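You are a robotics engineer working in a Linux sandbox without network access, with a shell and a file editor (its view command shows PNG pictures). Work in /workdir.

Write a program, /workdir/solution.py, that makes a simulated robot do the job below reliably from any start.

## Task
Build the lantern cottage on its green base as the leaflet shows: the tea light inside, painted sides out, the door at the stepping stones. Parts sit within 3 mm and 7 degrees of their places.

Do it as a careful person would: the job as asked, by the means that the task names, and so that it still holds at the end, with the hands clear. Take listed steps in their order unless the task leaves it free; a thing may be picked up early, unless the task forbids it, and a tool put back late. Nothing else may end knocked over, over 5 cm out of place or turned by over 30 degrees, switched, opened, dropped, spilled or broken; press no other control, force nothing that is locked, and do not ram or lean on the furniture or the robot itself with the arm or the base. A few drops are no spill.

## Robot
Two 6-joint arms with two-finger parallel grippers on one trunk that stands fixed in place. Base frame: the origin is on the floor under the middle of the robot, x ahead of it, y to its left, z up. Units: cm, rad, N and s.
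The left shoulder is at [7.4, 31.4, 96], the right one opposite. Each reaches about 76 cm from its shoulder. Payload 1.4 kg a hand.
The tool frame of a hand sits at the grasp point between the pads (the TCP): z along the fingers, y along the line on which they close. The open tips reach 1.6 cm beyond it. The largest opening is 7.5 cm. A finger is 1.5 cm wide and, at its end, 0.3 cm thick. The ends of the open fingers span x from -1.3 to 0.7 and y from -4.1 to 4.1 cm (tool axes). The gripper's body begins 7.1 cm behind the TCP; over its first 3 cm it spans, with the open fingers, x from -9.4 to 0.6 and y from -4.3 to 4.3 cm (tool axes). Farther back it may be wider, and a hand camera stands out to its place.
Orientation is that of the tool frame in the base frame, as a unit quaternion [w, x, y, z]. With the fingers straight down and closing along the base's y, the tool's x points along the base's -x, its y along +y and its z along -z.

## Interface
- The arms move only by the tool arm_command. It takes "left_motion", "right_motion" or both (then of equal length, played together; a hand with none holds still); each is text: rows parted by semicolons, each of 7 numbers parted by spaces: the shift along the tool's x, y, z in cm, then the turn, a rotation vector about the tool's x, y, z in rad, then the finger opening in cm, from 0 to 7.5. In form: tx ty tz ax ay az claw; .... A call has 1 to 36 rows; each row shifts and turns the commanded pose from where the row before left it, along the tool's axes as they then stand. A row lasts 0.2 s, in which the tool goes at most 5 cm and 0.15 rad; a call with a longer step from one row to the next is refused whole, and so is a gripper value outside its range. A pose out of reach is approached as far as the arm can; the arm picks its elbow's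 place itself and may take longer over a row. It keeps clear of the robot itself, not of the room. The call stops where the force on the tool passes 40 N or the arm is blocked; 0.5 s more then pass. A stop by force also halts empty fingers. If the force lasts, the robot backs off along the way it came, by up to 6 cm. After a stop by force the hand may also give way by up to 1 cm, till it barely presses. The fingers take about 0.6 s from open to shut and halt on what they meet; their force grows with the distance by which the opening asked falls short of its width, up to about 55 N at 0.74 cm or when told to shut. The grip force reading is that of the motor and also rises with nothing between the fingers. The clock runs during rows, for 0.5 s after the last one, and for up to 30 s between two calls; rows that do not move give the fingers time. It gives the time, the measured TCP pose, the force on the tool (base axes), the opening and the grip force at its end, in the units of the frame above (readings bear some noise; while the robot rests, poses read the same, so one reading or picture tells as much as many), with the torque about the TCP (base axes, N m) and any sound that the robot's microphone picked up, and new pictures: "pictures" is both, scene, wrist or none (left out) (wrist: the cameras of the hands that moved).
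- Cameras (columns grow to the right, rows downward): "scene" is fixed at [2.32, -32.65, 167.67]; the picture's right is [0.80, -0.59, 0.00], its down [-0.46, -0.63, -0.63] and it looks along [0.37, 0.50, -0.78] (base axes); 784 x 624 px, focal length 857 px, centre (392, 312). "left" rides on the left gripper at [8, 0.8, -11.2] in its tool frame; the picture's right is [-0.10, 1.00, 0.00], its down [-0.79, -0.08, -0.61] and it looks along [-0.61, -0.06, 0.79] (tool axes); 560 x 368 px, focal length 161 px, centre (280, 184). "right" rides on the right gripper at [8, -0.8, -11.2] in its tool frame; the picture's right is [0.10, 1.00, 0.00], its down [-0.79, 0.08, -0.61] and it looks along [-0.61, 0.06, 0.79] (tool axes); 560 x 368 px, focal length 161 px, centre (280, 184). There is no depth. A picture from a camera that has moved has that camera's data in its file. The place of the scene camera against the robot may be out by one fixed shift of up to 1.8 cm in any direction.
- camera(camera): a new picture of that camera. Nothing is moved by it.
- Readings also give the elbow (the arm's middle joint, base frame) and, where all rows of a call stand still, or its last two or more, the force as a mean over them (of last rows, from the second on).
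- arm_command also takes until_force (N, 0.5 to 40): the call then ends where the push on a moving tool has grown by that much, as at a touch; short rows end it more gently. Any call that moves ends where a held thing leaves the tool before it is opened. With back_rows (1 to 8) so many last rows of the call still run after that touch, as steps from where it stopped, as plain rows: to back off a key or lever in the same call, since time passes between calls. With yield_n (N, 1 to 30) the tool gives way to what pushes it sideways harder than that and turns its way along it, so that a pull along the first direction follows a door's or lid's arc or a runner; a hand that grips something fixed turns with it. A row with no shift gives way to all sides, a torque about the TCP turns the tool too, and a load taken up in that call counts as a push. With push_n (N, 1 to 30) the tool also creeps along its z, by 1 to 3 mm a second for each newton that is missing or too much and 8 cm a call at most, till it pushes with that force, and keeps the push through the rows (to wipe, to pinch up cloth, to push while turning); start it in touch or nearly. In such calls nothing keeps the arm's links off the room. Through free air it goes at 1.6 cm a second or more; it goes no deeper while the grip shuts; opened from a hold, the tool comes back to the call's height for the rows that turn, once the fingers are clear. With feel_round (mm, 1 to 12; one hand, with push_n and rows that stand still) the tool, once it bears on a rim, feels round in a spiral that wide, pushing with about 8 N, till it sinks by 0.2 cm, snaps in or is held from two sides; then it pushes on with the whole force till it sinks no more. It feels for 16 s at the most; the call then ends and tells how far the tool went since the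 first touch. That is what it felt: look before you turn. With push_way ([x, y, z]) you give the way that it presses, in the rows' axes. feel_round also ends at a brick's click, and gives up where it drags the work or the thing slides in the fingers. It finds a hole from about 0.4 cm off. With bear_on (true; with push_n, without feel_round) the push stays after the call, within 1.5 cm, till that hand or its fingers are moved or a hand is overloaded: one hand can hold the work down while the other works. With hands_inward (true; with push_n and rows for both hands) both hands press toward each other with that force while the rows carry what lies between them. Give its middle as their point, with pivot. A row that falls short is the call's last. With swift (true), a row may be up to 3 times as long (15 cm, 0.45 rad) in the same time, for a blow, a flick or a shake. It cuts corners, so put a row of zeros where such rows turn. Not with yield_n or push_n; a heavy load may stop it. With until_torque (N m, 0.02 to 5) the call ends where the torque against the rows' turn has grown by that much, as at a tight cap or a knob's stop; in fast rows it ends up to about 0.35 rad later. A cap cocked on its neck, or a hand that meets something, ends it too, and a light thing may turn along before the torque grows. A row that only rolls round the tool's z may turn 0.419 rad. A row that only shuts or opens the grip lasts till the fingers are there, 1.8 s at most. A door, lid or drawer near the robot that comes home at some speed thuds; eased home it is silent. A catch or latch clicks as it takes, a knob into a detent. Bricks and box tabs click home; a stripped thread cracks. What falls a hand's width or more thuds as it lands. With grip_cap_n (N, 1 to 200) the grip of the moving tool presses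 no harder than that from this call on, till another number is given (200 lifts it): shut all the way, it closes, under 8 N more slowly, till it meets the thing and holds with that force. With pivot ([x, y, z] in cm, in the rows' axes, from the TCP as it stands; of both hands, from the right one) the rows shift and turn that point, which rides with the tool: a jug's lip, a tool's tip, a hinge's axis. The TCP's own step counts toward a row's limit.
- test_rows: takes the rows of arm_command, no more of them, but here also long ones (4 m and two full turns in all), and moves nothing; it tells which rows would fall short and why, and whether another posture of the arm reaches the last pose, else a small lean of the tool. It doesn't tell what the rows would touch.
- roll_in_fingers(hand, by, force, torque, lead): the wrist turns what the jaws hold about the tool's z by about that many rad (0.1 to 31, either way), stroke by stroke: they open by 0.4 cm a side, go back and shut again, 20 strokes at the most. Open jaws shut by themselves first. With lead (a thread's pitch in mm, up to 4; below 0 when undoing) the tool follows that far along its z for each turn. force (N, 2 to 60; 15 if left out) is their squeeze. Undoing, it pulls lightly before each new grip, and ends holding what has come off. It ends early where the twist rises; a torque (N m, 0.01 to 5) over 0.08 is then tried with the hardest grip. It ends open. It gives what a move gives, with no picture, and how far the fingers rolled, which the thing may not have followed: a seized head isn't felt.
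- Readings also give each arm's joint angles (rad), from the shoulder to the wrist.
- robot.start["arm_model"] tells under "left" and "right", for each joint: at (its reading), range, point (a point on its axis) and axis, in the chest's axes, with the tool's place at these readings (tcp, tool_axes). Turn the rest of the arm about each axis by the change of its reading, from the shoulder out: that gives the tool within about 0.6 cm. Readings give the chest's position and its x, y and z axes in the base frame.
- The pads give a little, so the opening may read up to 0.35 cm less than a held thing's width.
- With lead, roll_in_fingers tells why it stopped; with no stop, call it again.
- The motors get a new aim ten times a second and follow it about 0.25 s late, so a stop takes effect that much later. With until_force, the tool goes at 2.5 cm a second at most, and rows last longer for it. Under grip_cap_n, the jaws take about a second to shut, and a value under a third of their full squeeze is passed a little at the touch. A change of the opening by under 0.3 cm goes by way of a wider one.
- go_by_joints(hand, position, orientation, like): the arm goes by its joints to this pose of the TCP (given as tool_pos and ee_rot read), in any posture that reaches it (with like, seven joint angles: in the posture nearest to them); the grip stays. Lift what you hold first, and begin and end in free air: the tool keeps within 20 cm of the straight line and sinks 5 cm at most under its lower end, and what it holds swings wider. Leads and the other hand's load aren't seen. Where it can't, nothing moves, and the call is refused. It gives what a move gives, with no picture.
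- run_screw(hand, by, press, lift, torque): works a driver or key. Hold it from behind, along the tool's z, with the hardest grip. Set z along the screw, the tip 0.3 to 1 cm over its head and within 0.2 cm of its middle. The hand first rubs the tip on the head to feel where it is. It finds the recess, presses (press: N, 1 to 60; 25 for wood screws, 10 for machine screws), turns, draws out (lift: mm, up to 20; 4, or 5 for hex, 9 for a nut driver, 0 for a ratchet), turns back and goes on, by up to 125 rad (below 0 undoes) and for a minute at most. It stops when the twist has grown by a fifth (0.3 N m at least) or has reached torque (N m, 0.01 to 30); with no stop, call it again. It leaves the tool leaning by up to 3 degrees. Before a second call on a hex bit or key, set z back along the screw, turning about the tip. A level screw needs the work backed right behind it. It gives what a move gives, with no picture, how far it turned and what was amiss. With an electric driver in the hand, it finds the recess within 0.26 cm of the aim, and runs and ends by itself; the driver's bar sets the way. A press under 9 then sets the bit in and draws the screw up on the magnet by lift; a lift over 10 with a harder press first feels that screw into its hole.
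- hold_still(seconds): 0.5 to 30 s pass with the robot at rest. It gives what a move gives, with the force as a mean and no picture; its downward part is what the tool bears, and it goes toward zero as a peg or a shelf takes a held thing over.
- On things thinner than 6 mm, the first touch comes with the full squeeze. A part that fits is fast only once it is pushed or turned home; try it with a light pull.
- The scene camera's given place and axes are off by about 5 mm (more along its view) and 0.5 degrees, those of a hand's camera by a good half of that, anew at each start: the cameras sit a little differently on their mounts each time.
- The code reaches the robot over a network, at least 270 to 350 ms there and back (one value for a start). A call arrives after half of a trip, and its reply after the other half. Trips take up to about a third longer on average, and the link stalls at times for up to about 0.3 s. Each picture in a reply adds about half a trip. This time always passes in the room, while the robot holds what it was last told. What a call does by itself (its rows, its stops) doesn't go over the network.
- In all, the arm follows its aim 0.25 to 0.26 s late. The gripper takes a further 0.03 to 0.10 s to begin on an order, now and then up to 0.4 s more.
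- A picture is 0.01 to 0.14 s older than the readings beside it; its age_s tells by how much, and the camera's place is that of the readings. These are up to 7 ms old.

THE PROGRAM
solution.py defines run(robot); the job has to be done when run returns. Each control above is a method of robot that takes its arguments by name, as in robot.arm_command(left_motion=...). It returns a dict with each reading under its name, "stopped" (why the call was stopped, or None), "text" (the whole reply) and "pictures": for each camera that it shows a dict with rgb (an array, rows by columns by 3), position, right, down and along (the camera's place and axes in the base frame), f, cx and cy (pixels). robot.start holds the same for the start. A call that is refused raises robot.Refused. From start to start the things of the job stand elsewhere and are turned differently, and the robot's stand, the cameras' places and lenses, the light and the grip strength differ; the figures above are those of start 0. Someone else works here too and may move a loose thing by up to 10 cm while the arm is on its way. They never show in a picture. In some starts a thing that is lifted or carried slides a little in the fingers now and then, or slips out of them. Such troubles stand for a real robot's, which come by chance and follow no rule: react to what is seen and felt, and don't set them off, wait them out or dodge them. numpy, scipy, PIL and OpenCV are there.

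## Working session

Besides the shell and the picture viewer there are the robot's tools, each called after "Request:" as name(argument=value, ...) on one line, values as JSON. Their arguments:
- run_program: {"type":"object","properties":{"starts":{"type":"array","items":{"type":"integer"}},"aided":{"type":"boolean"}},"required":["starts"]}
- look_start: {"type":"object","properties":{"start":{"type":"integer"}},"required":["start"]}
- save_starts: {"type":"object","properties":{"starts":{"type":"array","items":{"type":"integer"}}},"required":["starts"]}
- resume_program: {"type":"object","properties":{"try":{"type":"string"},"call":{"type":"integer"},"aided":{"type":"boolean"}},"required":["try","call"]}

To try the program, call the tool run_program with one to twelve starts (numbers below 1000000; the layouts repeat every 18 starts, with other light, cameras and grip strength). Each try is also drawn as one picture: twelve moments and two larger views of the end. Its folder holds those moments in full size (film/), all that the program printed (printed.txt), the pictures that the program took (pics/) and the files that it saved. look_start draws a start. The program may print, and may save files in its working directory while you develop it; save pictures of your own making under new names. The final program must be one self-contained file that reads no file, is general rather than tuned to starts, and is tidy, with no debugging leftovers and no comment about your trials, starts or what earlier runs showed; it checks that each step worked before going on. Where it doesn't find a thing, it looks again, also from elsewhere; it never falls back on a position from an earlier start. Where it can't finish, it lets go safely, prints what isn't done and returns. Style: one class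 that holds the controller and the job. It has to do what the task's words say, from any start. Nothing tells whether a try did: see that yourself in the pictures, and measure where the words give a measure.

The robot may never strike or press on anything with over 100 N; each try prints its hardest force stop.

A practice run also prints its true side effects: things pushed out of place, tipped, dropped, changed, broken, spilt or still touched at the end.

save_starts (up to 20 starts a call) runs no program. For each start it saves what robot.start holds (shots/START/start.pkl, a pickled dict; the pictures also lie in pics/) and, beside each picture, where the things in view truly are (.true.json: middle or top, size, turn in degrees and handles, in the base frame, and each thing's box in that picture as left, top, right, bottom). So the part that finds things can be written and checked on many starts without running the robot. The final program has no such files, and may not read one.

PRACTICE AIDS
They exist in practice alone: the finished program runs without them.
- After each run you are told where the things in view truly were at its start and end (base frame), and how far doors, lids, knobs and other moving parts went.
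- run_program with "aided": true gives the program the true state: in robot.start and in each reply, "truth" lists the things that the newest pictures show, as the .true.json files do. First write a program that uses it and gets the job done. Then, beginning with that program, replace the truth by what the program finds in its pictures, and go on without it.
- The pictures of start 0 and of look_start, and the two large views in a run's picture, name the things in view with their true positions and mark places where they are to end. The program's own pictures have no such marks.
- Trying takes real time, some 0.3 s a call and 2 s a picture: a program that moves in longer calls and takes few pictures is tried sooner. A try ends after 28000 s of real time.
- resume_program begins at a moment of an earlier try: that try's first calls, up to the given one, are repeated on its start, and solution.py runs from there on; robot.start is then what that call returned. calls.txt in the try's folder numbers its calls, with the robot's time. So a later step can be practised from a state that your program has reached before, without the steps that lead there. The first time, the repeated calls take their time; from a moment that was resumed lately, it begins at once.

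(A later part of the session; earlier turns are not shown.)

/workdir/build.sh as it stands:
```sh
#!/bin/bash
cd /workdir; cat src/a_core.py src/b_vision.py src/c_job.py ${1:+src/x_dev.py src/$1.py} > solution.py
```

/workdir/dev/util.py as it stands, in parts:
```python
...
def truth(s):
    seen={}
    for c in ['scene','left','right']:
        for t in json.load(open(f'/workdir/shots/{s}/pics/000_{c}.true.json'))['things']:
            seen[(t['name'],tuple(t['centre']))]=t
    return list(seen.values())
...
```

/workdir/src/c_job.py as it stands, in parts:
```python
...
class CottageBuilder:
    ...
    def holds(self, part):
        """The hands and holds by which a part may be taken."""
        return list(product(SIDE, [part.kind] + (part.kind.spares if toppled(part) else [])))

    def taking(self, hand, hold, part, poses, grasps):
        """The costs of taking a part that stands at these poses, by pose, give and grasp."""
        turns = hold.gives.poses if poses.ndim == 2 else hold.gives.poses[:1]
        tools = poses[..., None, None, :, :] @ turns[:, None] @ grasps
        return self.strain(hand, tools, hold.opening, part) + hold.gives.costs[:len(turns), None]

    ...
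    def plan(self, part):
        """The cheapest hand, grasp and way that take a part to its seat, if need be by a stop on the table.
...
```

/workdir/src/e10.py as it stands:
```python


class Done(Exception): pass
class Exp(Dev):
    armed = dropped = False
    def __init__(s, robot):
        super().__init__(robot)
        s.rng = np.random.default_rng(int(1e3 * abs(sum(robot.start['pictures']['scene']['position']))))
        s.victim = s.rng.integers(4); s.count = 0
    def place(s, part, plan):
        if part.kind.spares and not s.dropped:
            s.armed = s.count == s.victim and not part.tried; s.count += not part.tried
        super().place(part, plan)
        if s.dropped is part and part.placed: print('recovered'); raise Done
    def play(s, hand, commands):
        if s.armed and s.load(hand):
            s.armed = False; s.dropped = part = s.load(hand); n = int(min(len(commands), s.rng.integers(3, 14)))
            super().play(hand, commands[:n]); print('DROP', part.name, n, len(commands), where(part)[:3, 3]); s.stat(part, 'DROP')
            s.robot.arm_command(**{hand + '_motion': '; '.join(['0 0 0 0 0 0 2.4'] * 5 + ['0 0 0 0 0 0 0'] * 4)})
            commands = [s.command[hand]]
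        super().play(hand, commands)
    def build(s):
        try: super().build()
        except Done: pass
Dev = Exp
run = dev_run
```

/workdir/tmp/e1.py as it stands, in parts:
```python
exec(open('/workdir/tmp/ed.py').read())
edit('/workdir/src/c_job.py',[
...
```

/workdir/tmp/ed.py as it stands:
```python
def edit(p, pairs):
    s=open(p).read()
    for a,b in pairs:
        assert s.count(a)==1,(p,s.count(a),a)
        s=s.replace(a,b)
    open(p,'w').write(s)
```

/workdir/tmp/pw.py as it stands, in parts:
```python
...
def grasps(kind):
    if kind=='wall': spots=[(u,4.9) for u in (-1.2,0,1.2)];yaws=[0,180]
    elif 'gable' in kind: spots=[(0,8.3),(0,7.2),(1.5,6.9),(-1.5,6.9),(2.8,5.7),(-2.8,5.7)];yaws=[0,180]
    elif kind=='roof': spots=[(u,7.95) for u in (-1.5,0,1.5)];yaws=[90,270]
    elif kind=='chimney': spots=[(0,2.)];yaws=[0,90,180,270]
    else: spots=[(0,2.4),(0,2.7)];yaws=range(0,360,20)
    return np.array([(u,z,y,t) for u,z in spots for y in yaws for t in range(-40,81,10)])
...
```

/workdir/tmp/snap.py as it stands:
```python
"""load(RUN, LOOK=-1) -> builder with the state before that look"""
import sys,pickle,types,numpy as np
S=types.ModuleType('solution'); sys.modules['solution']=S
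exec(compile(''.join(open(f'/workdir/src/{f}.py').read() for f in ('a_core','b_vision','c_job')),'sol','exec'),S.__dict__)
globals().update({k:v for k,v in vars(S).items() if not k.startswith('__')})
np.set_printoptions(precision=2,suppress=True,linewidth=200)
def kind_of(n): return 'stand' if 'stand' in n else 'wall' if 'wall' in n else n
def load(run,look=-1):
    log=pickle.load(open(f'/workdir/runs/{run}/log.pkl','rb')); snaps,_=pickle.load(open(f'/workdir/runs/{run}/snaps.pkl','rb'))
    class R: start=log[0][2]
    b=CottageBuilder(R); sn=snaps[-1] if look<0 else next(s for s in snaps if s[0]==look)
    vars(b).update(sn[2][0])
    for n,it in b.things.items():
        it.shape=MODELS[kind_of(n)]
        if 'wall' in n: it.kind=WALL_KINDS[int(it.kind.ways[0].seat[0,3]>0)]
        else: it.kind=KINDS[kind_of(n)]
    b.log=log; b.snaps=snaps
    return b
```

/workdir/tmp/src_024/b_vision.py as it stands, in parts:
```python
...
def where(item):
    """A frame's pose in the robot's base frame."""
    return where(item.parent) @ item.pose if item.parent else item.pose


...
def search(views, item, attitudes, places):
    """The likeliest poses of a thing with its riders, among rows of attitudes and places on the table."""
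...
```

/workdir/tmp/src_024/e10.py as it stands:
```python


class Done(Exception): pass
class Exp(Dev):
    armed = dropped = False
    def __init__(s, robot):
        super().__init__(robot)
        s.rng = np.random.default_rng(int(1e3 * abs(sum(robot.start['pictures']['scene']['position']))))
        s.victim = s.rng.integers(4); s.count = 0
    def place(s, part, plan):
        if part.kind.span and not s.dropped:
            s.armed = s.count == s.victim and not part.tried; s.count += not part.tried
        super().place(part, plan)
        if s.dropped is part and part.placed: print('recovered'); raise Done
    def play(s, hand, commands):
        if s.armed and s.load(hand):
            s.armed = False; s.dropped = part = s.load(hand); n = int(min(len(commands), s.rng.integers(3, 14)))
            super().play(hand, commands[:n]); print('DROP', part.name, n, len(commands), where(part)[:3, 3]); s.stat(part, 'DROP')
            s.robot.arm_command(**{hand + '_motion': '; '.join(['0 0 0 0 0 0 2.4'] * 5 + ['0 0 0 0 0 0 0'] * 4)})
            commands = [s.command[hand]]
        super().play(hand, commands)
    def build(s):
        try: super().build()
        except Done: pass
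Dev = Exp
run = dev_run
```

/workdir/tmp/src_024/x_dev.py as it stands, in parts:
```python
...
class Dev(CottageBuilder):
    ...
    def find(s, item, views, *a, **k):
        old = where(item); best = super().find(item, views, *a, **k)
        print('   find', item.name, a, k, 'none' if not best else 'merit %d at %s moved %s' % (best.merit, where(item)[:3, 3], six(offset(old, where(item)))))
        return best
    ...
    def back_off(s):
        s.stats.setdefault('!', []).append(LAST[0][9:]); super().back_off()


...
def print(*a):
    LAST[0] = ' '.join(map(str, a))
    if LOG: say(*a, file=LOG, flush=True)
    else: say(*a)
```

```bash
cd /workdir && cat > tmp/t1.py <<'EOF'
import sys,time; sys.path.insert(0,'/workdir/tmp')
from snap import *
for run,name in (('024_start115','second wall'),('024_start119','first wall'),('024_start121','door gable'),('024_start122','door gable'),('024_start112','door gable')):
    b=load(run); p=b.things[name]; t=time.time()
    for it in b.things.values(): it.failures=0
    pl=b.plan(p); print(run,where(p)[:3,3],where(p)[2,:3],'cost %.1f'%pl.cost,pl.hand,pl.hold.width,pl.way.index,'%.1fs'%(time.time()-t),[ '%.0f'%b.taking(h,ho,p,where(p),ho.grasps.poses).min() for h,ho in b.holds(p)])
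EOF
python tmp/t1.py; timeout 500 python tmp/p4.py 2 0 2 4 6 8 10 | cut -c1-170
```

```text
024_start115 [45.85 16.52 75.33] [-0.34 -0.93  0.11] cost 29.3 left 6.08 None 4.7s ['164', '140', '5', '200', '200', '153']
024_start119 [36.4   8.13 74.45] [-0.    0.84  0.55] cost 9.6 left 1.2 0 3.6s ['8', '146', '107', '6', '114', '200']
024_start121 [55.97 34.38 74.67] [0.   0.01 1.  ] cost 1.1 left 1.2 2 0.1s ['0', '200']
024_start122 [52.16 -3.16 74.54] [0.98 0.   0.17] cost 11.5 right 1.2 None 2.4s ['200', '200', '3', '5']
024_start112 [52.22 12.33 74.46] [ 0.02 -0.95  0.3 ] cost 110.8 left 1.2 2 2.5s ['111', '138', '200', '200']
0 door gable [62. 49.] False the door gable is out of reach. | the door gable is out of reach. | the door gable is out of reach. 7s
0 first wall [39. -4.] True right 14.2 | right 10.0 | right 3.8 14s
2 window gable [40. -6.] True left 15.2 | right 2.7 10s
2 first wall [ 42. -18.] True right 17.9 | right 7.7 | left 1.3 15s
4 door gable [40. 38.] False the door gable is out of reach. | the door gable is out of reach. | the door gable is out of reach. 6s
4 first wall [ 42. -22.] True right 12.2 | right 4.4 8s
6 first wall [ 38. -18.] True right 10.2 | right 1.2 8s
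6 first wall [ 44. -17.] True right 14.8 | right 7.6 | right 2.1 14s
8 window gable [35. -5.] True right 10.7 | right 0.6 7s
8 first wall [39. -6.] True right 15.6 | right 9.0 | left 2.5 14s
10 window gable [ 62. -19.] True right 9.9 | right 0.2 8s
10 door gable [64. 27.] False the door gable is out of reach. | the door gable is out of reach. | the door gable is out of reach. 7s
Counter({('wall', np.True_): 6, ('gable', False): 3, ('gable', np.True_): 3})
```

```bash
cd /workdir && sed -i 's/s.victim = s.rng.integers(4)/s.victim = s.rng.choice([0, 0, 1, 2])/' src/e10.py && python - <<'EOF'
exec(open('/workdir/tmp/ed.py').read())
edit('src/x_dev.py',[("print('   find', item.name, a, k,","print('   find', item.name, a, [len(v) for v in k.values()],"),
("s.stats.setdefault('!', []).append(LAST[0][9:]); super().back_off()","L = s.stats.setdefault('!', []); L.append('\"' if LAST[0][9:] in L[-15:] else LAST[0][9:]); super().back_off()")])
EOF
./build.sh e10 && python -c "import solution" && awk 'length>120' src/[abc]_*.py | wc -l
```

```text
0
```

Request:
run_program(starts=[113,115,119,124,125,126,127,128,129,130,131,132], aided=true)

```text
start 113: the program ran to its end; ended at 153 s after 49 calls; force stops 0; side effects: none; picture: runs/025_start113/film.png
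truly, at the start (base frame, cm): cottage base middle [47.2, 13.5, 76.1], turned 91.0 degrees; door gable middle [52.0, 35.6, 80.0], turned -69.0 degrees; cottage wall middle [45.5, 33.1, 77.7], turned -69.0 degrees; window gable middle [59.5, -5.5, 80.0], turned -109.0 degrees; cottage wall middle [52.9, -3.2, 77.7], turned -109.0 degrees; cottage roof middle [46.0, 54.8, 78.5], turned -96.0 degrees; chimney middle [40.7, -21.4, 75.4], turned -129.0 degrees; electric tea light middle [44.2, -7.7, 75.8], turned 155.0 degrees; slotted stand middle [48.7, 34.3, 74.8], turned -69.0 degrees; slotted stand middle [56.2, -4.3, 74.8], turned -109.0 degrees; leaflet middle [69.7, 27.5, 87.3], turned -91.0 degrees
truly, at the end (base frame, cm): cottage base middle [47.2, 13.5, 76.1], turned 91.0 degrees; door gable middle [52.0, 35.6, 80.0], turned -69.0 degrees; cottage wall middle [45.5, 33.1, 77.7], turned -69.0 degrees; window gable middle [64.8, 1.4, 75.6], turned -90.0 degrees; cottage wall middle [52.8, -3.2, 77.7], turned -109.0 degrees; cottage roof middle [46.0, 54.8, 78.5], turned -96.0 degrees; chimney middle [40.7, -21.4, 75.4], turned -129.0 degrees; electric tea light middle [46.1, 11.6, 77.0], turned 126.0 degrees; slotted stand middle [48.7, 34.3, 74.8], turned -69.0 degrees
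truly, parts that move: door lever turns from 0 (shut) to 40 (open) degrees: -0 at the start, -0 to -0 on the way, -0 at the end
Not in place: window gable, first wall, second wall, door gable, roof, chimney. TL ok | WG DROP | ! the window gable slipped out of the fingers. the window gable is out of reach. " " " " " " " " " " " " " wall 388 cpu 100

start 115: the program ran to its end; ended at 400 s after 189 calls; force stops 0; side effects: none; picture: runs/025_start115/film.png
truly, at the start (base frame, cm): cottage base middle [49.2, 4.1, 76.1], turned 91.0 degrees; door gable middle [51.7, 23.2, 80.0], turned -89.0 degrees; cottage wall middle [44.7, 23.1, 77.7], turned -89.0 degrees; window gable middle [54.8, -16.4, 80.0], turned -100.0 degrees; cottage wall middle [47.9, -15.2, 77.7], turned -100.0 degrees; cottage roof middle [37.2, 39.8, 78.5], turned 138.0 degrees; chimney middle [48.9, -30.6, 75.4], turned -91.0 degrees; electric tea light middle [34.4, -9.9, 75.8], turned -36.0 degrees; slotted stand middle [51.3, -15.8, 74.8], turned -100.0 degrees; slotted stand middle [48.2, 23.1, 74.8], turned -89.0 degrees; leaflet middle [71.4, -5.5, 87.3], turned -84.0 degrees
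truly, at the end (base frame, cm): cottage base middle [49.2, 4.1, 76.1], turned 91.0 degrees; door gable middle [51.7, 23.2, 80.0], turned -89.0 degrees; cottage wall middle [44.7, 23.1, 77.7], turned -89.0 degrees; window gable middle [43.6, 2.1, 80.5], turned -90.0 degrees; cottage wall middle [47.8, -15.3, 77.7], turned -99.0 degrees; cottage roof middle [37.2, 39.8, 78.5], turned 138.0 degrees; chimney middle [48.9, -30.6, 75.4], turned -91.0 degrees; electric tea light middle [47.9, 2.1, 77.0], turned 54.0 degrees; slotted stand middle [51.2, -15.9, 74.8], turned -99.0 degrees; door lever middle [8.9, 57.2, 102.1], turned to -0.0 degrees (shut 0.0, open 40.0); leaflet middle [71.5, -5.5, 87.3], turned -84.0 degrees; slotted stand middle [48.2, 23.1, 74.8], turned -89.0 degrees
truly, parts that move: door lever turns from 0 (shut) to 40 (open) degrees: -0 at the start, -0 to -0 on the way, -0 at the end
recovered TL high ok | WG DROP T T x ~ high x T ok | ! the window gable slipped out of the fingers. wall 722 cpu 98

start 119: the program ran to its end; ended at 444 s after 192 calls; force stops 0; side effects: none; picture: runs/025_start119/film.png
truly, at the start (base frame, cm): cottage base middle [48.2, 17.7, 76.1], turned -85.0 degrees; door gable middle [53.5, 34.9, 80.0], turned -102.0 degrees; cottage wall middle [46.7, 36.4, 77.7], turned -102.0 degrees; window gable middle [52.9, -3.1, 80.0], turned -106.0 degrees; cottage wall middle [46.2, -1.2, 77.7], turned -106.0 degrees; cottage roof middle [32.6, 37.1, 78.5], turned -15.0 degrees; chimney middle [36.4, 2.1, 75.4], turned -142.0 degrees; electric tea light middle [27.5, 22.4, 75.8], turned -146.0 degrees; slotted stand middle [50.1, 35.6, 74.8], turned -102.0 degrees; slotted stand middle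 [49.5, -2.2, 74.8], turned -106.0 degrees; leaflet middle [70.4, 20.7, 87.3], turned -94.0 degrees
truly, at the end (base frame, cm): cottage base middle [48.2, 17.8, 76.1], turned -85.0 degrees; door gable middle [53.5, 34.9, 80.0], turned -102.0 degrees; cottage wall middle [46.7, 36.4, 77.7], turned -102.0 degrees; window gable middle [53.7, 20.2, 80.5], turned 95.0 degrees; cottage wall middle [43.4, 0.1, 75.7], turned -130.0 degrees; cottage roof middle [32.6, 37.1, 78.5], turned -15.0 degrees; chimney middle [36.4, 2.1, 75.4], turned -142.0 degrees; electric tea light middle [49.2, 19.8, 77.0], turned -51.0 degrees; leaflet middle [70.4, 20.7, 87.3], turned -94.0 degrees; slotted stand middle [50.1, 35.6, 74.8], turned -102.0 degrees; slotted stand middle [50.4, -2.3, 74.8], turned -111.0 degrees
recovered TL ok | WG DROP ~ x x x T ok | ! the window gable slipped out of the fingers. the window gable is not to be seen. aim the fingers missed the window gable. no free way for the left hand. wall 842 cpu 139

start 124: the program ran to its end; ended at 414 s after 155 calls; force stops 0; side effects: none; picture: runs/025_start124/film.png
truly, at the start (base frame, cm): cottage base middle [48.6, 5.3, 76.1], turned -23.0 degrees; door gable middle [55.3, 27.0, 80.0], turned -95.0 degrees; cottage wall middle [48.4, 27.6, 77.7], turned -95.0 degrees; window gable middle [56.4, -17.2, 80.0], turned -118.0 degrees; cottage wall middle [50.2, -13.9, 77.7], turned -118.0 degrees; cottage roof middle [38.6, 42.7, 78.5], turned -36.0 degrees; chimney middle [40.6, -11.3, 75.4], turned 26.0 degrees; electric tea light middle [31.9, -2.6, 75.8], turned -119.0 degrees; slotted stand middle [51.8, 27.3, 74.8], turned -95.0 degrees; slotted stand middle [53.3, -15.5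, 74.8], turned -118.0 degrees; leaflet middle [73.0, 9.5, 87.3], turned -92.0 degrees
truly, at the end (base frame, cm): cottage base middle [48.6, 5.3, 76.1], turned -23.0 degrees; door gable middle [55.3, 27.0, 80.0], turned -95.0 degrees; cottage wall middle [48.4, 27.6, 77.7], turned -95.0 degrees; window gable middle [49.1, 11.2, 80.5], turned 157.0 degrees; cottage wall middle [43.9, 8.8, 78.2], turned -113.0 degrees; cottage roof middle [38.6, 42.7, 78.5], turned -36.0 degrees; chimney middle [40.6, -11.3, 75.4], turned 26.0 degrees; electric tea light middle [47.3, 7.1, 77.0], turned 37.0 degrees; slotted stand middle [52.8, -15.4, 74.8], turned -118.0 degrees; slotted stand middle [51.8, 27.3, 74.8], turned -95.0 degrees; leaflet middle [73.0, 9.5, 87.3], turned -92.0 degrees; door lever middle [8.9, 62.2, 102.1], turned to -0.0 degrees (shut 0.0, open 40.0)
truly, parts that move: door lever turns from 0 (shut) to 40 (open) degrees: -0 at the start, -0 to -0 on the way, -0 at the end
recovered TL ok | WG high ~ high ~ T ok | FW DROP ok | ! the first wall slipped out of the fingers. wall 735 cpu 125

start 125: the program ran to its end; ended at 266 s after 109 calls; force stops 0; side effects: none; picture: runs/025_start125/film.png
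truly, at the start (base frame, cm): cottage base middle [44.3, 15.1, 76.1], turned 94.0 degrees; door gable middle [61.0, 39.9, 80.0], turned -90.0 degrees; cottage wall middle [54.0, 40.0, 77.7], turned -90.0 degrees; window gable middle [59.4, -4.3, 80.0], turned -96.0 degrees; cottage wall middle [52.5, -3.6, 77.7], turned -96.0 degrees; cottage roof middle [53.1, 56.5, 78.5], turned 176.0 degrees; chimney middle [40.3, -13.8, 75.4], turned 5.0 degrees; electric tea light middle [39.6, -3.7, 75.8], turned 119.0 degrees; slotted stand middle [57.5, 40.0, 74.8], turned -90.0 degrees; door middle [-15.0, 72.2, 99.9], turned to 0.0 degrees (shut 0.0, open 100.0)
truly, at the end (base frame, cm): cottage base middle [44.3, 15.1, 76.1], turned 94.0 degrees; door gable middle [60.9, 40.0, 80.0], turned -90.0 degrees; cottage wall middle [43.5, 9.2, 78.2], turned 4.0 degrees; window gable middle [38.8, 12.7, 80.5], turned -86.0 degrees; cottage wall middle [52.2, -3.7, 77.7], turned -96.0 degrees; cottage roof middle [53.1, 56.5, 78.5], turned 176.0 degrees; chimney middle [40.3, -13.8, 75.4], turned 5.0 degrees; electric tea light middle [43.2, 12.9, 77.0], turned 91.0 degrees; slotted stand middle [55.7, -4.0, 74.8], turned -96.0 degrees; slotted stand middle [57.3, 40.0, 74.8], turned -90.0 degrees; leaflet middle [76.7, 23.4, 87.3], turned -89.0 degrees
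truly, parts that move: door turns from 0 (shut) to 100 (open) degrees: 0 at the start, 0 to 0 on the way, 0 at the end; door lever turns from 0 (shut) to 40 (open) degrees: -0 at the start, -0 to -0 on the way, -0 at the end
recovered ! the tea light is not where it was. the second wall slipped out of the fingers. | TL ok | WG ~ ok | SW DROP ok wall 425 cpu 59

start 126: the program ran to its end; ended at 178 s after 79 calls; force stops 0; side effects: none; picture: runs/025_start126/film.png
truly, at the start (base frame, cm): cottage base middle [44.3, 15.6, 76.1], turned 101.0 degrees; door gable middle [56.1, 36.3, 80.0], turned -80.0 degrees; cottage wall middle [49.2, 35.1, 77.7], turned -80.0 degrees; window gable middle [54.5, -2.1, 80.0], turned -87.0 degrees; cottage wall middle [47.5, -2.4, 77.7], turned -87.0 degrees; cottage roof middle [43.2, 53.2, 78.5], turned -67.0 degrees; chimney middle [62.2, -0.5, 75.4], turned 0.0 degrees; electric tea light middle [38.0, -7.1, 75.8], turned 29.0 degrees; slotted stand middle [52.6, 35.7, 74.8], turned -80.0 degrees; slotted stand middle [51.0, -2.2, 74.8], turned -87.0 degrees
truly, at the end (base frame, cm): cottage base middle [44.3, 15.6, 76.1], turned 101.0 degrees; door gable middle [56.1, 36.3, 80.0], turned -80.0 degrees; cottage wall middle [49.2, 35.1, 77.7], turned -80.0 degrees; window gable middle [39.3, 12.5, 80.5], turned -79.0 degrees; cottage wall middle [47.2, -2.3, 77.7], turned -88.0 degrees; cottage roof middle [43.2, 53.2, 78.5], turned -67.0 degrees; chimney middle [62.2, -0.5, 75.4], turned 0.0 degrees; electric tea light middle [43.6, 13.4, 77.0], turned 69.0 degrees; slotted stand middle [50.6, -2.2, 74.8], turned -87.0 degrees; slotted stand middle [52.6, 35.7, 74.8], turned -80.0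 degrees; leaflet middle [76.6, 27.7, 87.3], turned -93.0 degrees
truly, parts that move: door lever turns from 0 (shut) to 40 (open) degrees: -0 at the start, -0 to -0 on the way, -0 at the end
recovered TL ok | WG DROP ~ ok | ! the window gable slipped out of the fingers. wall 334 cpu 38

start 127: the program ran to its end; ended at 434 s after 174 calls; force stops 0; side effects: none; picture: runs/025_start127/film.png
truly, at the start (base frame, cm): cottage base middle [54.1, 2.1, 76.1], turned -102.0 degrees; door gable middle [55.2, 22.0, 80.0], turned -111.0 degrees; cottage wall middle [48.7, 24.5, 77.7], turned -111.0 degrees; window gable middle [61.8, -19.2, 80.0], turned -97.0 degrees; cottage wall middle [54.8, -18.3, 77.7], turned -97.0 degrees; cottage roof middle [50.2, 44.4, 78.5], turned -68.0 degrees; chimney middle [40.2, -0.8, 75.4], turned -42.0 degrees; electric tea light middle [44.0, -17.3, 75.8], turned -74.0 degrees; slotted stand middle [52.0, 23.3, 74.8], turned -111.0 degrees; slotted stand middle [58.3, -18.7, 74.8], turned -97.0 degrees
truly, at the end (base frame, cm): cottage base middle [54.1, 2.1, 76.1], turned -102.0 degrees; door gable middle [55.2, 22.0, 80.0], turned -111.0 degrees; cottage wall middle [47.7, 20.2, 76.2], turned -60.0 degrees; window gable middle [60.1, 2.9, 80.5], turned 78.0 degrees; cottage wall middle [56.6, 7.5, 78.2], turned 168.0 degrees; cottage roof middle [50.2, 44.4, 78.5], turned -68.0 degrees; chimney middle [40.2, -0.8, 75.4], turned -42.0 degrees; electric tea light middle [55.6, 3.7, 77.0], turned -57.0 degrees; slotted stand middle [51.9, 23.3, 74.8], turned -111.0 degrees; slotted stand middle [58.0, -18.7, 74.8], turned -98.0 degrees
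truly, parts that move: door lever turns from 0 (shut) to 40 (open) degrees: -0 at the start, -0 to -0 on the way, -0 at the end
Not in place: second wall, door gable, roof, chimney. TL ok | WG T high ok | SW DROP | ! the second wall slipped out of the fingers. the second wall is out of reach. " " " " " " " " " " " " " | FW x ok wall 752 cpu 149

start 128: the program ran to its end; ended at 386 s after 159 calls; force stops 0; side effects: none; picture: runs/025_start128/film.png
truly, at the start (base frame, cm): cottage base middle [44.1, 12.8, 76.1], turned 178.0 degrees; door gable middle [55.6, 32.7, 80.0], turned -99.0 degrees; cottage wall middle [48.7, 33.7, 77.7], turned -99.0 degrees; window gable middle [56.6, -3.3, 80.0], turned -90.0 degrees; cottage wall middle [49.6, -3.2, 77.7], turned -90.0 degrees; cottage roof middle [36.6, 51.1, 78.5], turned -146.0 degrees; chimney middle [50.5, -17.9, 75.4], turned -142.0 degrees; electric tea light middle [40.0, -1.7, 75.8], turned 161.0 degrees; door lever middle [8.9, 67.2, 102.1], turned to -0.0 degrees (shut 0.0, open 40.0); slotted stand middle [52.1, 33.2, 74.8], turned -99.0 degrees
truly, at the end (base frame, cm): cottage base middle [44.1, 12.8, 76.1], turned 178.0 degrees; door gable middle [55.6, 32.7, 80.0], turned -99.0 degrees; cottage wall middle [49.9, 11.3, 78.2], turned 88.0 degrees; window gable middle [46.0, 7.1, 80.5], turned -2.0 degrees; cottage wall middle [42.3, 11.6, 78.2], turned -92.0 degrees; cottage roof middle [36.6, 51.1, 78.5], turned -146.0 degrees; chimney middle [50.5, -17.9, 75.4], turned -142.0 degrees; electric tea light middle [46.2, 11.5, 77.0], turned -50.0 degrees; slotted stand middle [52.1, 33.2, 74.8], turned -99.0 degrees; slotted stand middle [52.8, -3.2,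 74.8], turned -91.0 degrees; leaflet middle [75.1, 8.3, 87.3], turned -87.0 degrees
truly, parts that move: door lever turns from 0 (shut) to 40 (open) degrees: -0 at the start, -0 to -0 on the way, -0 at the end
recovered TL ok | WG ok | FW ok | SW DROP T T ok | ! the second wall slipped out of the fingers. wall 707 cpu 96

start 129: the program ran to its end; ended at 284 s after 122 calls; force stops 0; side effects: none; picture: runs/025_start129/film.png
truly, at the start (base frame, cm): cottage base middle [51.9, -2.6, 76.1], turned -167.0 degrees; door gable middle [50.8, 18.2, 80.0], turned -88.0 degrees; cottage wall middle [43.8, 18.0, 77.7], turned -88.0 degrees; window gable middle [60.1, -22.8, 80.0], turned -95.0 degrees; cottage wall middle [53.1, -22.2, 77.7], turned -95.0 degrees; cottage roof middle [44.8, 33.0, 78.5], turned 178.0 degrees; chimney middle [37.9, -12.0, 75.4], turned 53.0 degrees; electric tea light middle [38.9, -24.9, 75.8], turned 150.0 degrees; slotted stand middle [47.3, 18.1, 74.8], turned -88.0 degrees; slotted stand middle [56.6, -22.5, 74.8], turned -95.0 degrees
truly, at the end (base frame, cm): cottage base middle [51.9, -2.6, 76.1], turned -167.0 degrees; door gable middle [50.8, 18.2, 80.0], turned -88.0 degrees; cottage wall middle [50.4, -4.3, 78.2], turned -77.0 degrees; window gable middle [55.2, -7.6, 80.5], turned 13.0 degrees; cottage wall middle [52.8, -22.2, 77.7], turned -95.0 degrees; cottage roof middle [44.8, 33.0, 78.5], turned 178.0 degrees; chimney middle [37.9, -12.0, 75.4], turned 53.0 degrees; electric tea light middle [54.0, -3.2, 77.0], turned -137.0 degrees; slotted stand middle [56.3, -22.5, 74.8], turned -95.0 degrees; slotted stand middle [47.3, 18.1, 74.8], turned -88.0 degrees; leaflet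 middle [80.9, -7.6, 87.3], turned -91.0 degrees
truly, parts that move: door turns from 0 (shut) to 100 (open) degrees: 0 at the start, 0 to 0 on the way, 0 at the end; door lever turns from 0 (shut) to 40 (open) degrees: -0 at the start, -0 to -0 on the way, -0 at the end
recovered TL ok | WG T ok | SW DROP ~ ok | ! the second wall slipped out of the fingers. wall 491 cpu 69

start 130: the program ran to its end; ended at 632 s after 267 calls; force stops 0; side effects: none; picture: runs/025_start130/film.png
truly, at the start (base frame, cm): cottage base middle [53.7, 8.5, 76.1], turned -86.0 degrees; door gable middle [56.7, 25.1, 80.0], turned -90.0 degrees; cottage wall middle [49.7, 25.0, 77.7], turned -90.0 degrees; window gable middle [54.0, -14.9, 80.0], turned -127.0 degrees; cottage wall middle [48.4, -10.7, 77.7], turned -127.0 degrees; cottage roof middle [62.0, 41.9, 78.5], turned -174.0 degrees; chimney middle [62.5, -23.9, 75.4], turned 97.0 degrees; electric tea light middle [52.3, -30.8, 75.8], turned 31.0 degrees; door lever middle [13.9, 62.2, 102.1], turned to -0.0 degrees (shut 0.0, open 40.0); slotted stand middle [51.2, -12.8, 74.8], turned -127.0 degrees; slotted stand middle [53.2, 25.0, 74.8], turned -90.0 degrees; door middle [-15.0, 62.2, 99.9], turned to 0.0 degrees (shut 0.0, open 100.0)
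truly, at the end (base frame, cm): cottage base middle [53.7, 8.5, 76.1], turned -86.0 degrees; door gable middle [56.7, 25.1, 80.0], turned -90.0 degrees; cottage wall middle [55.1, 6.9, 78.2], turned 4.0 degrees; window gable middle [59.2, 10.9, 80.5], turned 94.0 degrees; cottage wall middle [54.5, 14.4, 78.2], turned -176.0 degrees; cottage roof middle [62.0, 41.9, 78.5], turned -174.0 degrees; chimney middle [41.0, -9.9, 75.4], turned 135.0 degrees; electric tea light middle [54.6, 10.7, 77.0], turned -110.0 degrees; slotted stand middle [53.2, 25.1, 74.8], turned -90.0 degrees; slotted stand middle [51.2, -12.9, 74.8], turned -127.0 degrees; leaflet middle [78.6, -5.0, 87.3], turned -83.0 degrees
truly, parts that move: door lever turns from 0 (shut) to 40 (open) degrees: -0 at the start, -0 to -0 on the way, -0 at the end; door turns from 0 (shut) to 100 (open) degrees: 0 at the start, 0 to 0 on the way, 0 at the end
recovered C T | TL T high ok | WG T ~ ok | SW DROP T T T ok | ! the second wall slipped out of the fingers. | FW ok wall 982 cpu 150

start 131: the program ran to its end; ended at 445 s after 163 calls; force stops 0; side effects: none; picture: runs/025_start131/film.png
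truly, at the start (base frame, cm): cottage base middle [47.2, 13.5, 76.1], turned 91.0 degrees; door gable middle [52.0, 35.6, 80.0], turned -69.0 degrees; cottage wall middle [45.5, 33.1, 77.7], turned -69.0 degrees; window gable middle [59.5, -5.5, 80.0], turned -109.0 degrees; cottage wall middle [52.9, -3.2, 77.7], turned -109.0 degrees; cottage roof middle [46.0, 54.8, 78.5], turned -96.0 degrees; chimney middle [40.7, -21.4, 75.4], turned -129.0 degrees; electric tea light middle [44.2, -7.7, 75.8], turned 155.0 degrees; slotted stand middle [56.2, -4.3, 74.8], turned -109.0 degrees; slotted stand middle [48.7, 34.3, 74.8], turned -69.0 degrees
truly, at the end (base frame, cm): cottage base middle [47.2, 13.5, 76.1], turned 91.0 degrees; door gable middle [52.0, 35.6, 80.0], turned -69.0 degrees; cottage wall middle [45.5, 33.1, 77.7], turned -69.0 degrees; window gable middle [41.6, 11.4, 80.5], turned -89.0 degrees; cottage wall middle [52.6, -3.2, 77.7], turned -109.0 degrees; cottage roof middle [46.0, 54.8, 78.5], turned -96.0 degrees; chimney middle [40.7, -21.4, 75.4], turned -129.0 degrees; electric tea light middle [45.9, 11.5, 77.0], turned -115.0 degrees; slotted stand middle [48.7, 34.3, 74.8], turned -69.0 degrees; slotted stand middle [55.9, -4.4, 74.8], turned -109.0 degrees; leaflet middle [69.7, 27.5, 87.3], turned -91.0 degrees
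truly, parts that move: door lever turns from 0 (shut) to 40 (open) degrees: -0 at the start, -0 to -0 on the way, -0 at the end
recovered TL ok | WG DROP T T T T ok | ! the window gable slipped out of the fingers. wall 769 cpu 125

start 132: the program ran to its end; ended at 485 s after 214 calls; force stops 0; side effects: none; picture: runs/025_start132/film.png
truly, at the start (base frame, cm): cottage base middle [55.7, 7.6, 76.1], turned -8.0 degrees; door gable middle [57.3, 26.4, 80.0], turned -86.0 degrees; cottage wall middle [50.3, 26.0, 77.7], turned -86.0 degrees; window gable middle [59.1, -10.9, 80.0], turned -87.0 degrees; cottage wall middle [52.1, -11.2, 77.7], turned -87.0 degrees; cottage roof middle [45.9, 45.7, 78.5], turned -146.0 degrees; chimney middle [54.6, -21.8, 75.4], turned -105.0 degrees; electric tea light middle [38.7, -8.5, 75.8], turned 24.0 degrees; door lever middle [13.9, 62.2, 102.1], turned to -0.0 degrees (shut 0.0, open 40.0); slotted stand middle [53.8, 26.2, 74.8], turned -86.0 degrees; door middle [-15.0, 62.2, 99.9], turned to 0.0 degrees (shut 0.0, open 100.0)
truly, at the end (base frame, cm): cottage base middle [55.7, 7.6, 76.1], turned -8.0 degrees; door gable middle [57.3, 26.4, 80.0], turned -86.0 degrees; cottage wall middle [50.3, 26.0, 77.7], turned -86.0 degrees; window gable middle [54.6, 13.4, 80.5], turned 171.0 degrees; cottage wall middle [50.6, -11.6, 77.7], turned -85.0 degrees; cottage roof middle [45.9, 45.7, 78.5], turned -146.0 degrees; chimney middle [45.0, -4.0, 75.4], turned 33.0 degrees; electric tea light middle [53.9, 9.0, 77.0], turned -10.0 degrees; slotted stand middle [53.8, 26.2, 74.8], turned -86.0 degrees; slotted stand middle [55.1, -11.2, 74.8], turned -85.0 degrees; leaflet middle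 [79.6, 5.7, 87.3], turned -87.0 degrees
truly, parts that move: door lever turns from 0 (shut) to 40 (open) degrees: -0 at the start, -0 to -0 on the way, -0 at the end; door turns from 0 (shut) to 100 (open) degrees: 0 at the start, 0 to 0 on the way, 0 at the end
recovered C T | TL high x high T high high ok | WG DROP T ok | ! the window gable slipped out of the fingers. wall 797 cpu 111
```

```bash
cd /workdir && cp tmp/solution_023.py solution.py; for r in 024_start114 025_start132; do echo "== $r"; awk '/PICK tea light/{p=1} /PICK window/{p=0} p' runs/$r/dev.txt | sed "s/surp \[[^]]*\]//; s/grip \[[^]]*\]//" | grep -E 'plan|PICK|PLACE|sunk|caught|TRUTH|rel' | awk '/sunk|caught/{print prev} !/look /{print} {prev=$0}' | cut -c1-165 | head -48; done
```

```text
== 024_start114
PICK tea light left c30
 plan tea light left 2.0 way 6 give [0. 0. 0.] grasp [0.41 0.14 2.8 ] [-0.32 -0.12 -0.94] 0.0s
PLACE tea light left way 6 c40
  look 21 c48 t121   err [-0.11 -0.07 0.57 -0.91] rel [-0.11 -0.09 0.40 0.18 11.16 0.16] lag [-0.56 0.06 -0.29 0.46 1.13 -0.09] tea light 43 0.80  0.5s
   caught True looks 1
  look 22 c51 t127   err [-0.12 0.05 0.36 -0.40] rel [-0.28 0.24 0.69 0.32 0.91 0.08] lag [-0.47 0.02 -0.66 0.33 0.77 -0.29] first wall 75 0.58, tea light 54 0.81  0
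   sunk False
   TRUTH ([53.9, 8.7, 77.9], 133.0, 1, [75.9, 79.8])
   TRUTH ([54.0, 8.9, 81.6], 134.0, 1, [79.7, 83.5])
 plan tea light left 2.0 way 5 give [0. 0. 0.] grasp [0.39 0.13 2.81] [-0.33 -0.12 -0.94] 0.0s
PLACE tea light left way 5 c54
  look 27 c62 t145   err [-0.12 -0.04 0.51 -0.81] rel [-0.08 -0.07 0.37 0.08 11.30 -0.06] lag [-0.48 0.25 -0.25 0.85 0.97 0.00] tea light 44 0.70  0.3s
   caught True looks 1
  look 28 c65 t151   err [-0.13 -0.02 0.35 -0.31] rel [-0.18 -0.30 0.71 0.02 0.74 0.02] lag [-0.29 0.16 -0.78 0.32 0.66 0.19] tea light 56 0.82  0.4s
   sunk False
   TRUTH ([54.0, 9.3, 77.9], 103.0, 1, [76.0, 79.8])
   TRUTH ([54.1, 9.1, 81.5], 103.0, 1, [79.6, 83.3])
 plan tea light left 2.0 way 4 give [0. 0. 0.] grasp [0.38 0.13 2.81] [-0.32 -0.12 -0.94] 0.0s
PLACE tea light left way 4 c68
  look 33 c76 t169   err [-0.09 -0.07 0.46 -0.82] rel [-0.06 -0.02 0.30 0.05 10.79 -0.57] lag [-0.26 0.43 -0.07 0.66 0.39 0.59] tea light 43 0.67  0.2s
   caught True looks 1
  look 34 c79 t174   err [-0.13 -0.01 0.24 -0.31] rel [-0.12 -0.20 0.61 0.20 0.87 0.11] lag [-0.18 0.31 -0.78 0.76 0.16 0.16] first wall 34 0.64, tea light 46 0.68  
   sunk False
   TRUTH ([54.0, 9.2, 77.7], 73.0, 1, [75.8, 79.6])
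   TRUTH ([54.2, 8.9, 81.9], 73.0, 2, [79.9, 83.8])
 plan tea light left 7.7 way None give [0. 0. 0.] grasp [0.4  0.13 2.8 ] [-0.33 -0.12 -0.94] 1.5s
PLACE tea light left way None c82
   TRUTH ([34.8, 13.1, 75.8], 161.0, 0, [74.0, 77.7])
 plan tea light left 2.9 way 7 give [0. 0. 0.] grasp [0.  0.  2.7] [ 0.  0. -1.] 0.2s
PICK tea light left c93
 plan tea light left 2.8 way 7 give [0. 0. 0.] grasp [-0.16 -0.05  2.69] [ 0.  0. -1.] 0.0s
PLACE tea light left way 7 c103
  look 48 c111 t234   err [0.03 0.05 0.42 -0.83] rel [0.10 0.04 0.24 0.11 10.60 -0.07] lag [-0.38 -0.08 0.02 -0.05 0.58 0.07] tea light 56 0.82  0.3s
   caught True looks 1
  look 49 c114 t240   err [0.02 -0.01 0.27 -0.21] rel [0.18 0.50 0.73 0.48 0.61 -0.49] lag [-0.32 0.22 -0.73 0.25 0.74 0.22] tea light 54 0.73  0.3s
   sunk False
   TRUTH ([53.9, 8.5, 77.9], 163.0, 1, [76.0, 79.7])
   TRUTH ([54.1, 8.5, 81.6], 163.0, 1, [79.7, 83.5])
 plan tea light left 3.6 way 7 give [0. 0. 0.] grasp [-0.15 -0.05  2.7 ] [ 0.  0. -1.] 0.0s
PLACE tea light left way 7 c117
  look 54 c125 t257   err [0.04 0.06 0.34 -0.83] rel [0.11 0.04 0.32 -0.19 10.37 0.10] lag [-0.40 -0.08 -0.10 -0.28 0.40 -0.12] tea light 55 0.82  0.6s
   caught True looks 1
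  look 55 c128 t263   err [-0.00 0.02 0.18 -0.21] rel [-0.04 0.53 0.71 0.53 0.66 0.05] lag [-0.46 0.21 -0.83 0.29 0.76 -0.27] tea light 59 0.74  0.3s
   sunk False
   TRUTH ([54.1, 8.6, 77.8], 164.0, 1, [76.0, 79.7])
   TRUTH ([54.4, 8.5, 82.0], 164.0, 1, [80.1, 83.9])
 plan tea light left 4.3 way 7 give [0. 0. 0.] grasp [-0.16 -0.04  2.7 ] [ 0.  0. -1.] 0.0s
PLACE tea light left way 7 c131
== 025_start132
PICK tea light left c30
 plan tea light left 1.7 way 4 give [0. 0. 0.] grasp [-0.09  0.08  3.05] [ 0.02 -0.02 -1.  ] 0.0s
PLACE tea light left way 4 c41
  look 22 c52 t132   err [-0.12 -0.14 0.46 -0.83] rel [0.14 -0.05 0.39 -0.39 10.56 -0.15] lag [-0.20 0.18 -0.11 0.39 0.56 -0.04] tea light 58 0.80  0.2s
   caught True looks 1
  look 23 c55 t138   err [-0.12 -0.06 0.29 -0.31] rel [0.23 -0.30 0.60 -0.52 0.57 0.30] lag [-0.23 0.04 -0.65 0.35 0.69 -0.05] tea light 58 0.80  0.2s
   sunk False
   TRUTH ([54.0, 9.3, 77.8], -100.0, 1, [75.9, 79.7])
   TRUTH ([54.3, 9.2, 81.9], -100.0, 2, [80.0, 83.9])
 plan tea light left 2.9 way 9 give [0. 0. 0.] grasp [-0.09  0.08  3.04] [ 0.02 -0.02 -1.  ] 0.0s
PLACE tea light left way 9 c58
  look 31 c73 t171   err [0.02 -0.08 0.49 -0.66] rel [0.81 0.22 0.58 0.73 9.44 -0.21] lag [-0.14 0.33 -0.28 0.67 0.60 0.31] tea light 61 0.77  0.4s
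   caught False looks 1
   TRUTH ([54.0, 7.4, 81.6], 49.0, 8, [79.5, 83.8])
 plan tea light left 3.0 way 4 give [0. 0. 0.] grasp [-0.08  0.08  3.06] [ 0.02 -0.02 -1.  ] 0.0s
PLACE tea light left way 4 c76
  look 36 c85 t198   err [-0.08 -0.07 0.49 -0.73] rel [0.11 -0.05 0.17 -0.39 10.53 -0.04] lag [-0.18 0.29 0.05 0.42 0.52 -0.03] tea light 58 0.79  0.3s
   caught True looks 1
  look 37 c88 t203   err [-0.20 -0.06 0.29 -0.31] rel [0.23 -0.21 0.60 -0.18 0.60 0.34] lag [-0.12 0.03 -0.71 0.53 0.34 -0.12] tea light 57 0.78  0.3s
   sunk False
   TRUTH ([53.9, 9.2, 77.8], -100.0, 1, [75.9, 79.7])
   TRUTH ([53.8, 9.2, 81.3], -100.0, 1, [79.4, 83.2])
 plan tea light left 7.9 way None give [0. 0. 0.] grasp [-0.09  0.08  3.05] [ 0.02 -0.02 -1.  ] 2.1s
PLACE tea light left way None c91
   TRUTH ([37.8, 2.1, 75.8], 62.0, 0, [74.0, 77.7])
 plan tea light left 2.8 way 7 give [0. 0. 0.] grasp [0.  0.  2.7] [ 0.  0. -1.] 0.4s
PICK tea light left c103
 plan tea light left 2.1 way 7 give [0. 0. 0.] grasp [0.19 0.07 2.78] [-0.  0. -1.] 0.0s
PLACE tea light left way 7 c112
  look 51 c120 t264   err [0.10 0.02 0.37 -0.82] rel [0.05 0.02 0.30 0.44 10.93 0.43] lag [-0.38 -0.08 -0.11 0.14 1.10 -0.33] tea light 58 0.78  0.3s
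   caught True looks 1
  look 52 c123 t269   err [0.08 0.02 0.15 -0.40] rel [0.26 0.35 0.74 0.49 0.93 -0.21] lag [-0.11 0.10 -0.91 0.22 1.01 -0.21] tea light 60 0.73  0.3s
   sunk False
   TRUTH ([53.7, 8.6, 77.8], -10.0, 1, [75.9, 79.8])
   TRUTH ([53.7, 8.7, 81.4], -9.0, 2, [79.5, 83.4])
 plan tea light left 2.9 way 7 give [0. 0. 0.] grasp [0.19 0.07 2.79] [ 0.  0. -1.] 0.0s
PLACE tea light left way 7 c126
  look 57 c134 t286   err [0.09 0.03 0.40 -0.73] rel [0.05 0.02 0.26 0.24 10.71 0.33] lag [-0.43 -0.14 -0.09 0.07 0.90 -0.30] tea light 56 0.80  0.3s
   caught True looks 1
  look 58 c137 t292   err [0.04 -0.00 0.15 -0.40] rel [0.16 0.52 0.74 0.63 0.71 -0.15] lag [-0.20 0.26 -0.92 0.44 0.79 -0.17] tea light 59 0.76  0.3s
   sunk False
   TRUTH ([53.9, 8.5, 77.8], -10.0, 1, [75.9, 79.8])
   TRUTH ([53.9, 8.5, 81.6], -9.0, 1, [79.7, 83.5])
 plan tea light left 3.6 way 7 give [0. 0. 0.] grasp [0.19 0.07 2.79] [ 0.  0. -1.] 0.0s
PLACE tea light left way 7 c140
  look 63 c148 t310   err [0.12 0.04 0.32 -0.72] rel [0.03 0.02 0.15 0.28 10.90 0.32] lag [-0.43 -0.10 0.02 -0.05 1.09 -0.29] tea light 53 0.79  0.4s
   caught True looks 1
  look 64 c151 t315   err [0.10 0.05 0.21 -0.31] rel [-0.01 0.03 -0.03 0.13 0.88 -0.20] lag [-0.12 -0.12 -0.23 -0.03 0.72 -0.08] tea light 44 0.77  0.5s
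```

```bash
cd /workdir && sed -n '/^DROP/,$p' runs/025_start119/dev.txt | sed "s/surp \[[^]]*\]//; s/grip \[[^]]*\]//" | grep -v '^  look' | cut -c1-140 | head -50
```

```text
DROP window gable 10 46 [49.85  5.44 81.33]
Setback: the window gable slipped out of the fingers.
   find window gable () [7] none
   find window gable () [32] merit 2 at [47.04  9.88 76.71] moved [-5.72 13.27 2.18 103.45 -30.91 74.67]
 plan window gable left 14.6 way None give [0. 0. 0.] grasp [-2.8   1.08  3.46] [ 0.   -0.74  0.67] 3.6s
PICK window gable left c50
   find window gable's stand (13,) [] none
   find window gable (13,) [] none
   find window gable () [7] none
   find window gable () [32] none
Setback: the window gable is not to be seen.
   find window gable (13,) [] none
   find window gable () [7] merit 2 at [45.38  4.83 79.18] moved [-1.65 -5.07 2.47 19.28 11.72 33.82]
 plan window gable left 23.3 way None give [0. 0. 0.] grasp [-2.8   1.08  3.46] [ 0.   -0.74  0.67] 3.5s
PICK window gable left c55
   find window gable (13,) [] none
   find window gable (13,) [] none
   find window gable's stand (13,) [] none
   AIM FAILED
Setback: the fingers missed the window gable.
   find window gable (13,) [] none
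   find window gable () [7] merit 6 at [51.15  4.77 75.95] moved [5.87 0.06 -3.22 -52.21 -64.47 -134.44]
 plan window gable left 5.0 way 2 give [-5.  0.  0.] grasp [0.  0.  8.3] [-0.34  0.   -0.94] 0.3s
PICK window gable left c72
Setback: no free way for the left hand.
 plan window gable left 5.5 way 2 give [-10.   0.   0.] grasp [0.  0.  8.3] [-0.17  0.   -0.98] 0.3s
PICK window gable left c72
   fresh [-0.04 0.00 -0.16 0.00 -0.33 0.00]
   width 1.18
 plan window gable left 0.0 way 2 give [0. 0. 0.] grasp [-0.43  0.    8.15] [-0.19 -0.   -0.98] 0.0s
PLACE window gable left way 2 c85
   SLID [-0.12 0.00 0.42 0.00 3.28 0.00]
   caught False looks 3
RESULT window gable held
   TRUTH ([52.1, 18.9, 84.1], 97.0, 24, [77.5, 90.6])
 plan window gable left 0.7 way 6 give [0. 0. 0.] grasp [-0.5   0.01  8.57] [-0.13 -0.   -0.99] 0.0s
PLACE window gable left way 6 c109
   caught False looks 4
RESULT window gable held
   TRUTH ([51.8, 20.5, 84.1], 98.0, 18, [77.9, 90.4])
 plan window gable left 0.8 way 2 give [0. 0. 0.] grasp [-0.49  0.01  8.57] [-0.13  0.   -0.99] 0.0s
PLACE window gable left way 2 c137
   caught False looks 1
RESULT window gable held
   TRUTH ([53.3, 18.7, 84.3], 98.0, 24, [77.8, 90.8])
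 plan window gable left 6.0 way None give [0. 0. 0.] grasp [-0.49  0.02  8.57] [-0.13  0.   -0.99] 0.7s
PLACE window gable left way None c154
RESULT window gable table
   TRUTH ([30.2, 20.2, 79.3], 0.0, 0, [74.0, 84.6])
 plan window gable left 2.0 way 3 give [0. 0. 0.] grasp [0.  0.  7.2] [-0.34  0.   -0.94] 0.3s
```

```bash
cd /workdir && cat > tmp/tl.py <<'EOF'
import glob,re,sys,numpy as np,pickle
sys.path.insert(0,'/workdir/dev'); import util
rows=[]
B={}
for k in range(18):
    t=next(t for t in util.truth(k)+util.truth(k+18) if 'base' in t['name']); B[k]=(*t['centre'][:2],t['yaw'])
for f in sorted(sum((glob.glob(f'runs/{a}_start*/dev.txt') for a in sys.argv[1:]),[])):
    k=int(re.search(r'start(\d+)',f)[1])%18; L=open(f).read().split('\n'); cur=None
    for i,l in enumerate(L):
        m=re.match(r'PLACE tea light (\w+) way (\d+)',l)
        if m: cur=dict(hand=m[1],way=int(m[2]),catch=None); continue
        if cur and 'caught' in l:
            v=re.search(r'rel \[([^]]*)\]',L[i-1]); cur['catch']=list(map(float,v[1].split())) if v else None; cur['c']='True' in l
        if cur and l.startswith('RESULT'):
            x,y,yaw=B[k]; d=np.array([x-7.4,y-31.4*(1 if cur['hand']=='left' else -1)])
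            a=(yaw+30*cur['way']-np.degrees(np.arctan2(d[1],d[0]))+180)%360-180
            rows.append((k,np.hypot(*d),a*(1 if cur['hand']=='left' else -1),'seated' in l,cur.get('c'),cur['catch'])); cur=None
print(len(rows),sum(r[3] for r in rows))
for lo in range(-180,180,45):
    R=[r for r in rows if lo<=r[2]<lo+45]; print(lo,len(R),sum(r[3] for r in R),' far',sum(r[1]>50 for r in R),sum(r[3] for r in R if r[1]>50))
for k in range(18):
    R=[r for r in rows if r[0]==k]; print(k,'%d'%np.mean([r[1] for r in R]),' '.join('%d%s'%(r[2],'+' if r[3] else '-' if r[4] else 'x') for r in R))
for ok in (True,False):
    C=np.array([r[5] for r in rows if r[3]==ok and r[5] and r[4]]); print(ok,C.mean(0).round(2),C.std(0).round(2))
EOF
python tmp/tl.py 016 017 018 019 020 021 024 025
```

```text
205 83
-180 19 8  far 10 5
-135 52 12  far 38 7
-90 45 20  far 25 8
-45 20 9  far 12 5
0 9 9  far 7 7
45 13 7  far 9 3
90 21 11  far 5 2
135 26 7  far 10 3
0 40 -55- 94+ 154+ -175+ 124+ -175+ 124+
1 55 -39+ 170- -159x -129- 140+ -129- -99- -69+ 170- -159x -129- -69+ -69+
2 41 54+ 84+ -65+ -5+
3 53 -130- -160+ -40+ -160+ -100+
4 51 -119+ -179+ 90+ -119- -149- 90+ -149- -179+
5 53 -102+ 17+ 17+ 115+ -42+ -64+ 17+ 175+
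6 53 -71+ -131- -131- -131- 18+ 78+ -161- 168- 138- -131- -131- -131- -41+ 138- -71x 138- -131- -131- -131+
7 50 69+ -55+ 124+ 154- -175+
8 45 -22+ -82+ -112+ 97- -52+ -82+
9 56 3+ 3+ -56+ 123- 93- 123- 35+
10 50 -88- -88- -118- 61- -88- -118- 61- -88- -118- 61- -88- -118- 61- -88- -118- 61- -88- -118- 61- -88- -118- -88+ -88- 61+ -88+ 151- -58+
11 43 113- -66- 143- 113- -96- 143- 113- -66- 143- -96- 113- -66- -96- 143- -66- 113- 143- -96- -66- 113- 143- -66+ 53+ -66+ 113+ -126+ 173+
12 39 -67+ -97+ -37+ 112+
13 50 -33- -63- -93- -33- -63- -93- -33- -63- -93- -33- -63- -93- -33- -63- -93- -33- -63- -93- -33- -63- -93- -123- -33+ -93+ -93+
14 57 -131- -131- -161+ 168+ 168+ -101+
15 44 96+ 6+ -23+ 156+
16 48 -50+ -140- 69+ -110+ 129+ -50+
17 40 -122- 177- -92- -2- 177- -152- -32- -62- -152- -122- -62- -152- 177- -32- -122- 177- -32- -152- -122- 177- -152- 27+ -122+ -62+
True [ 0.02  0.01  0.35 -0.04 10.73 -0.  ] [0.09 0.08 0.12 0.26 0.35 0.3 ]
False [ 0.01 -0.    0.41 -0.05 15.72  0.02] [0.1  0.1  0.12 0.36 5.73 0.38]
```

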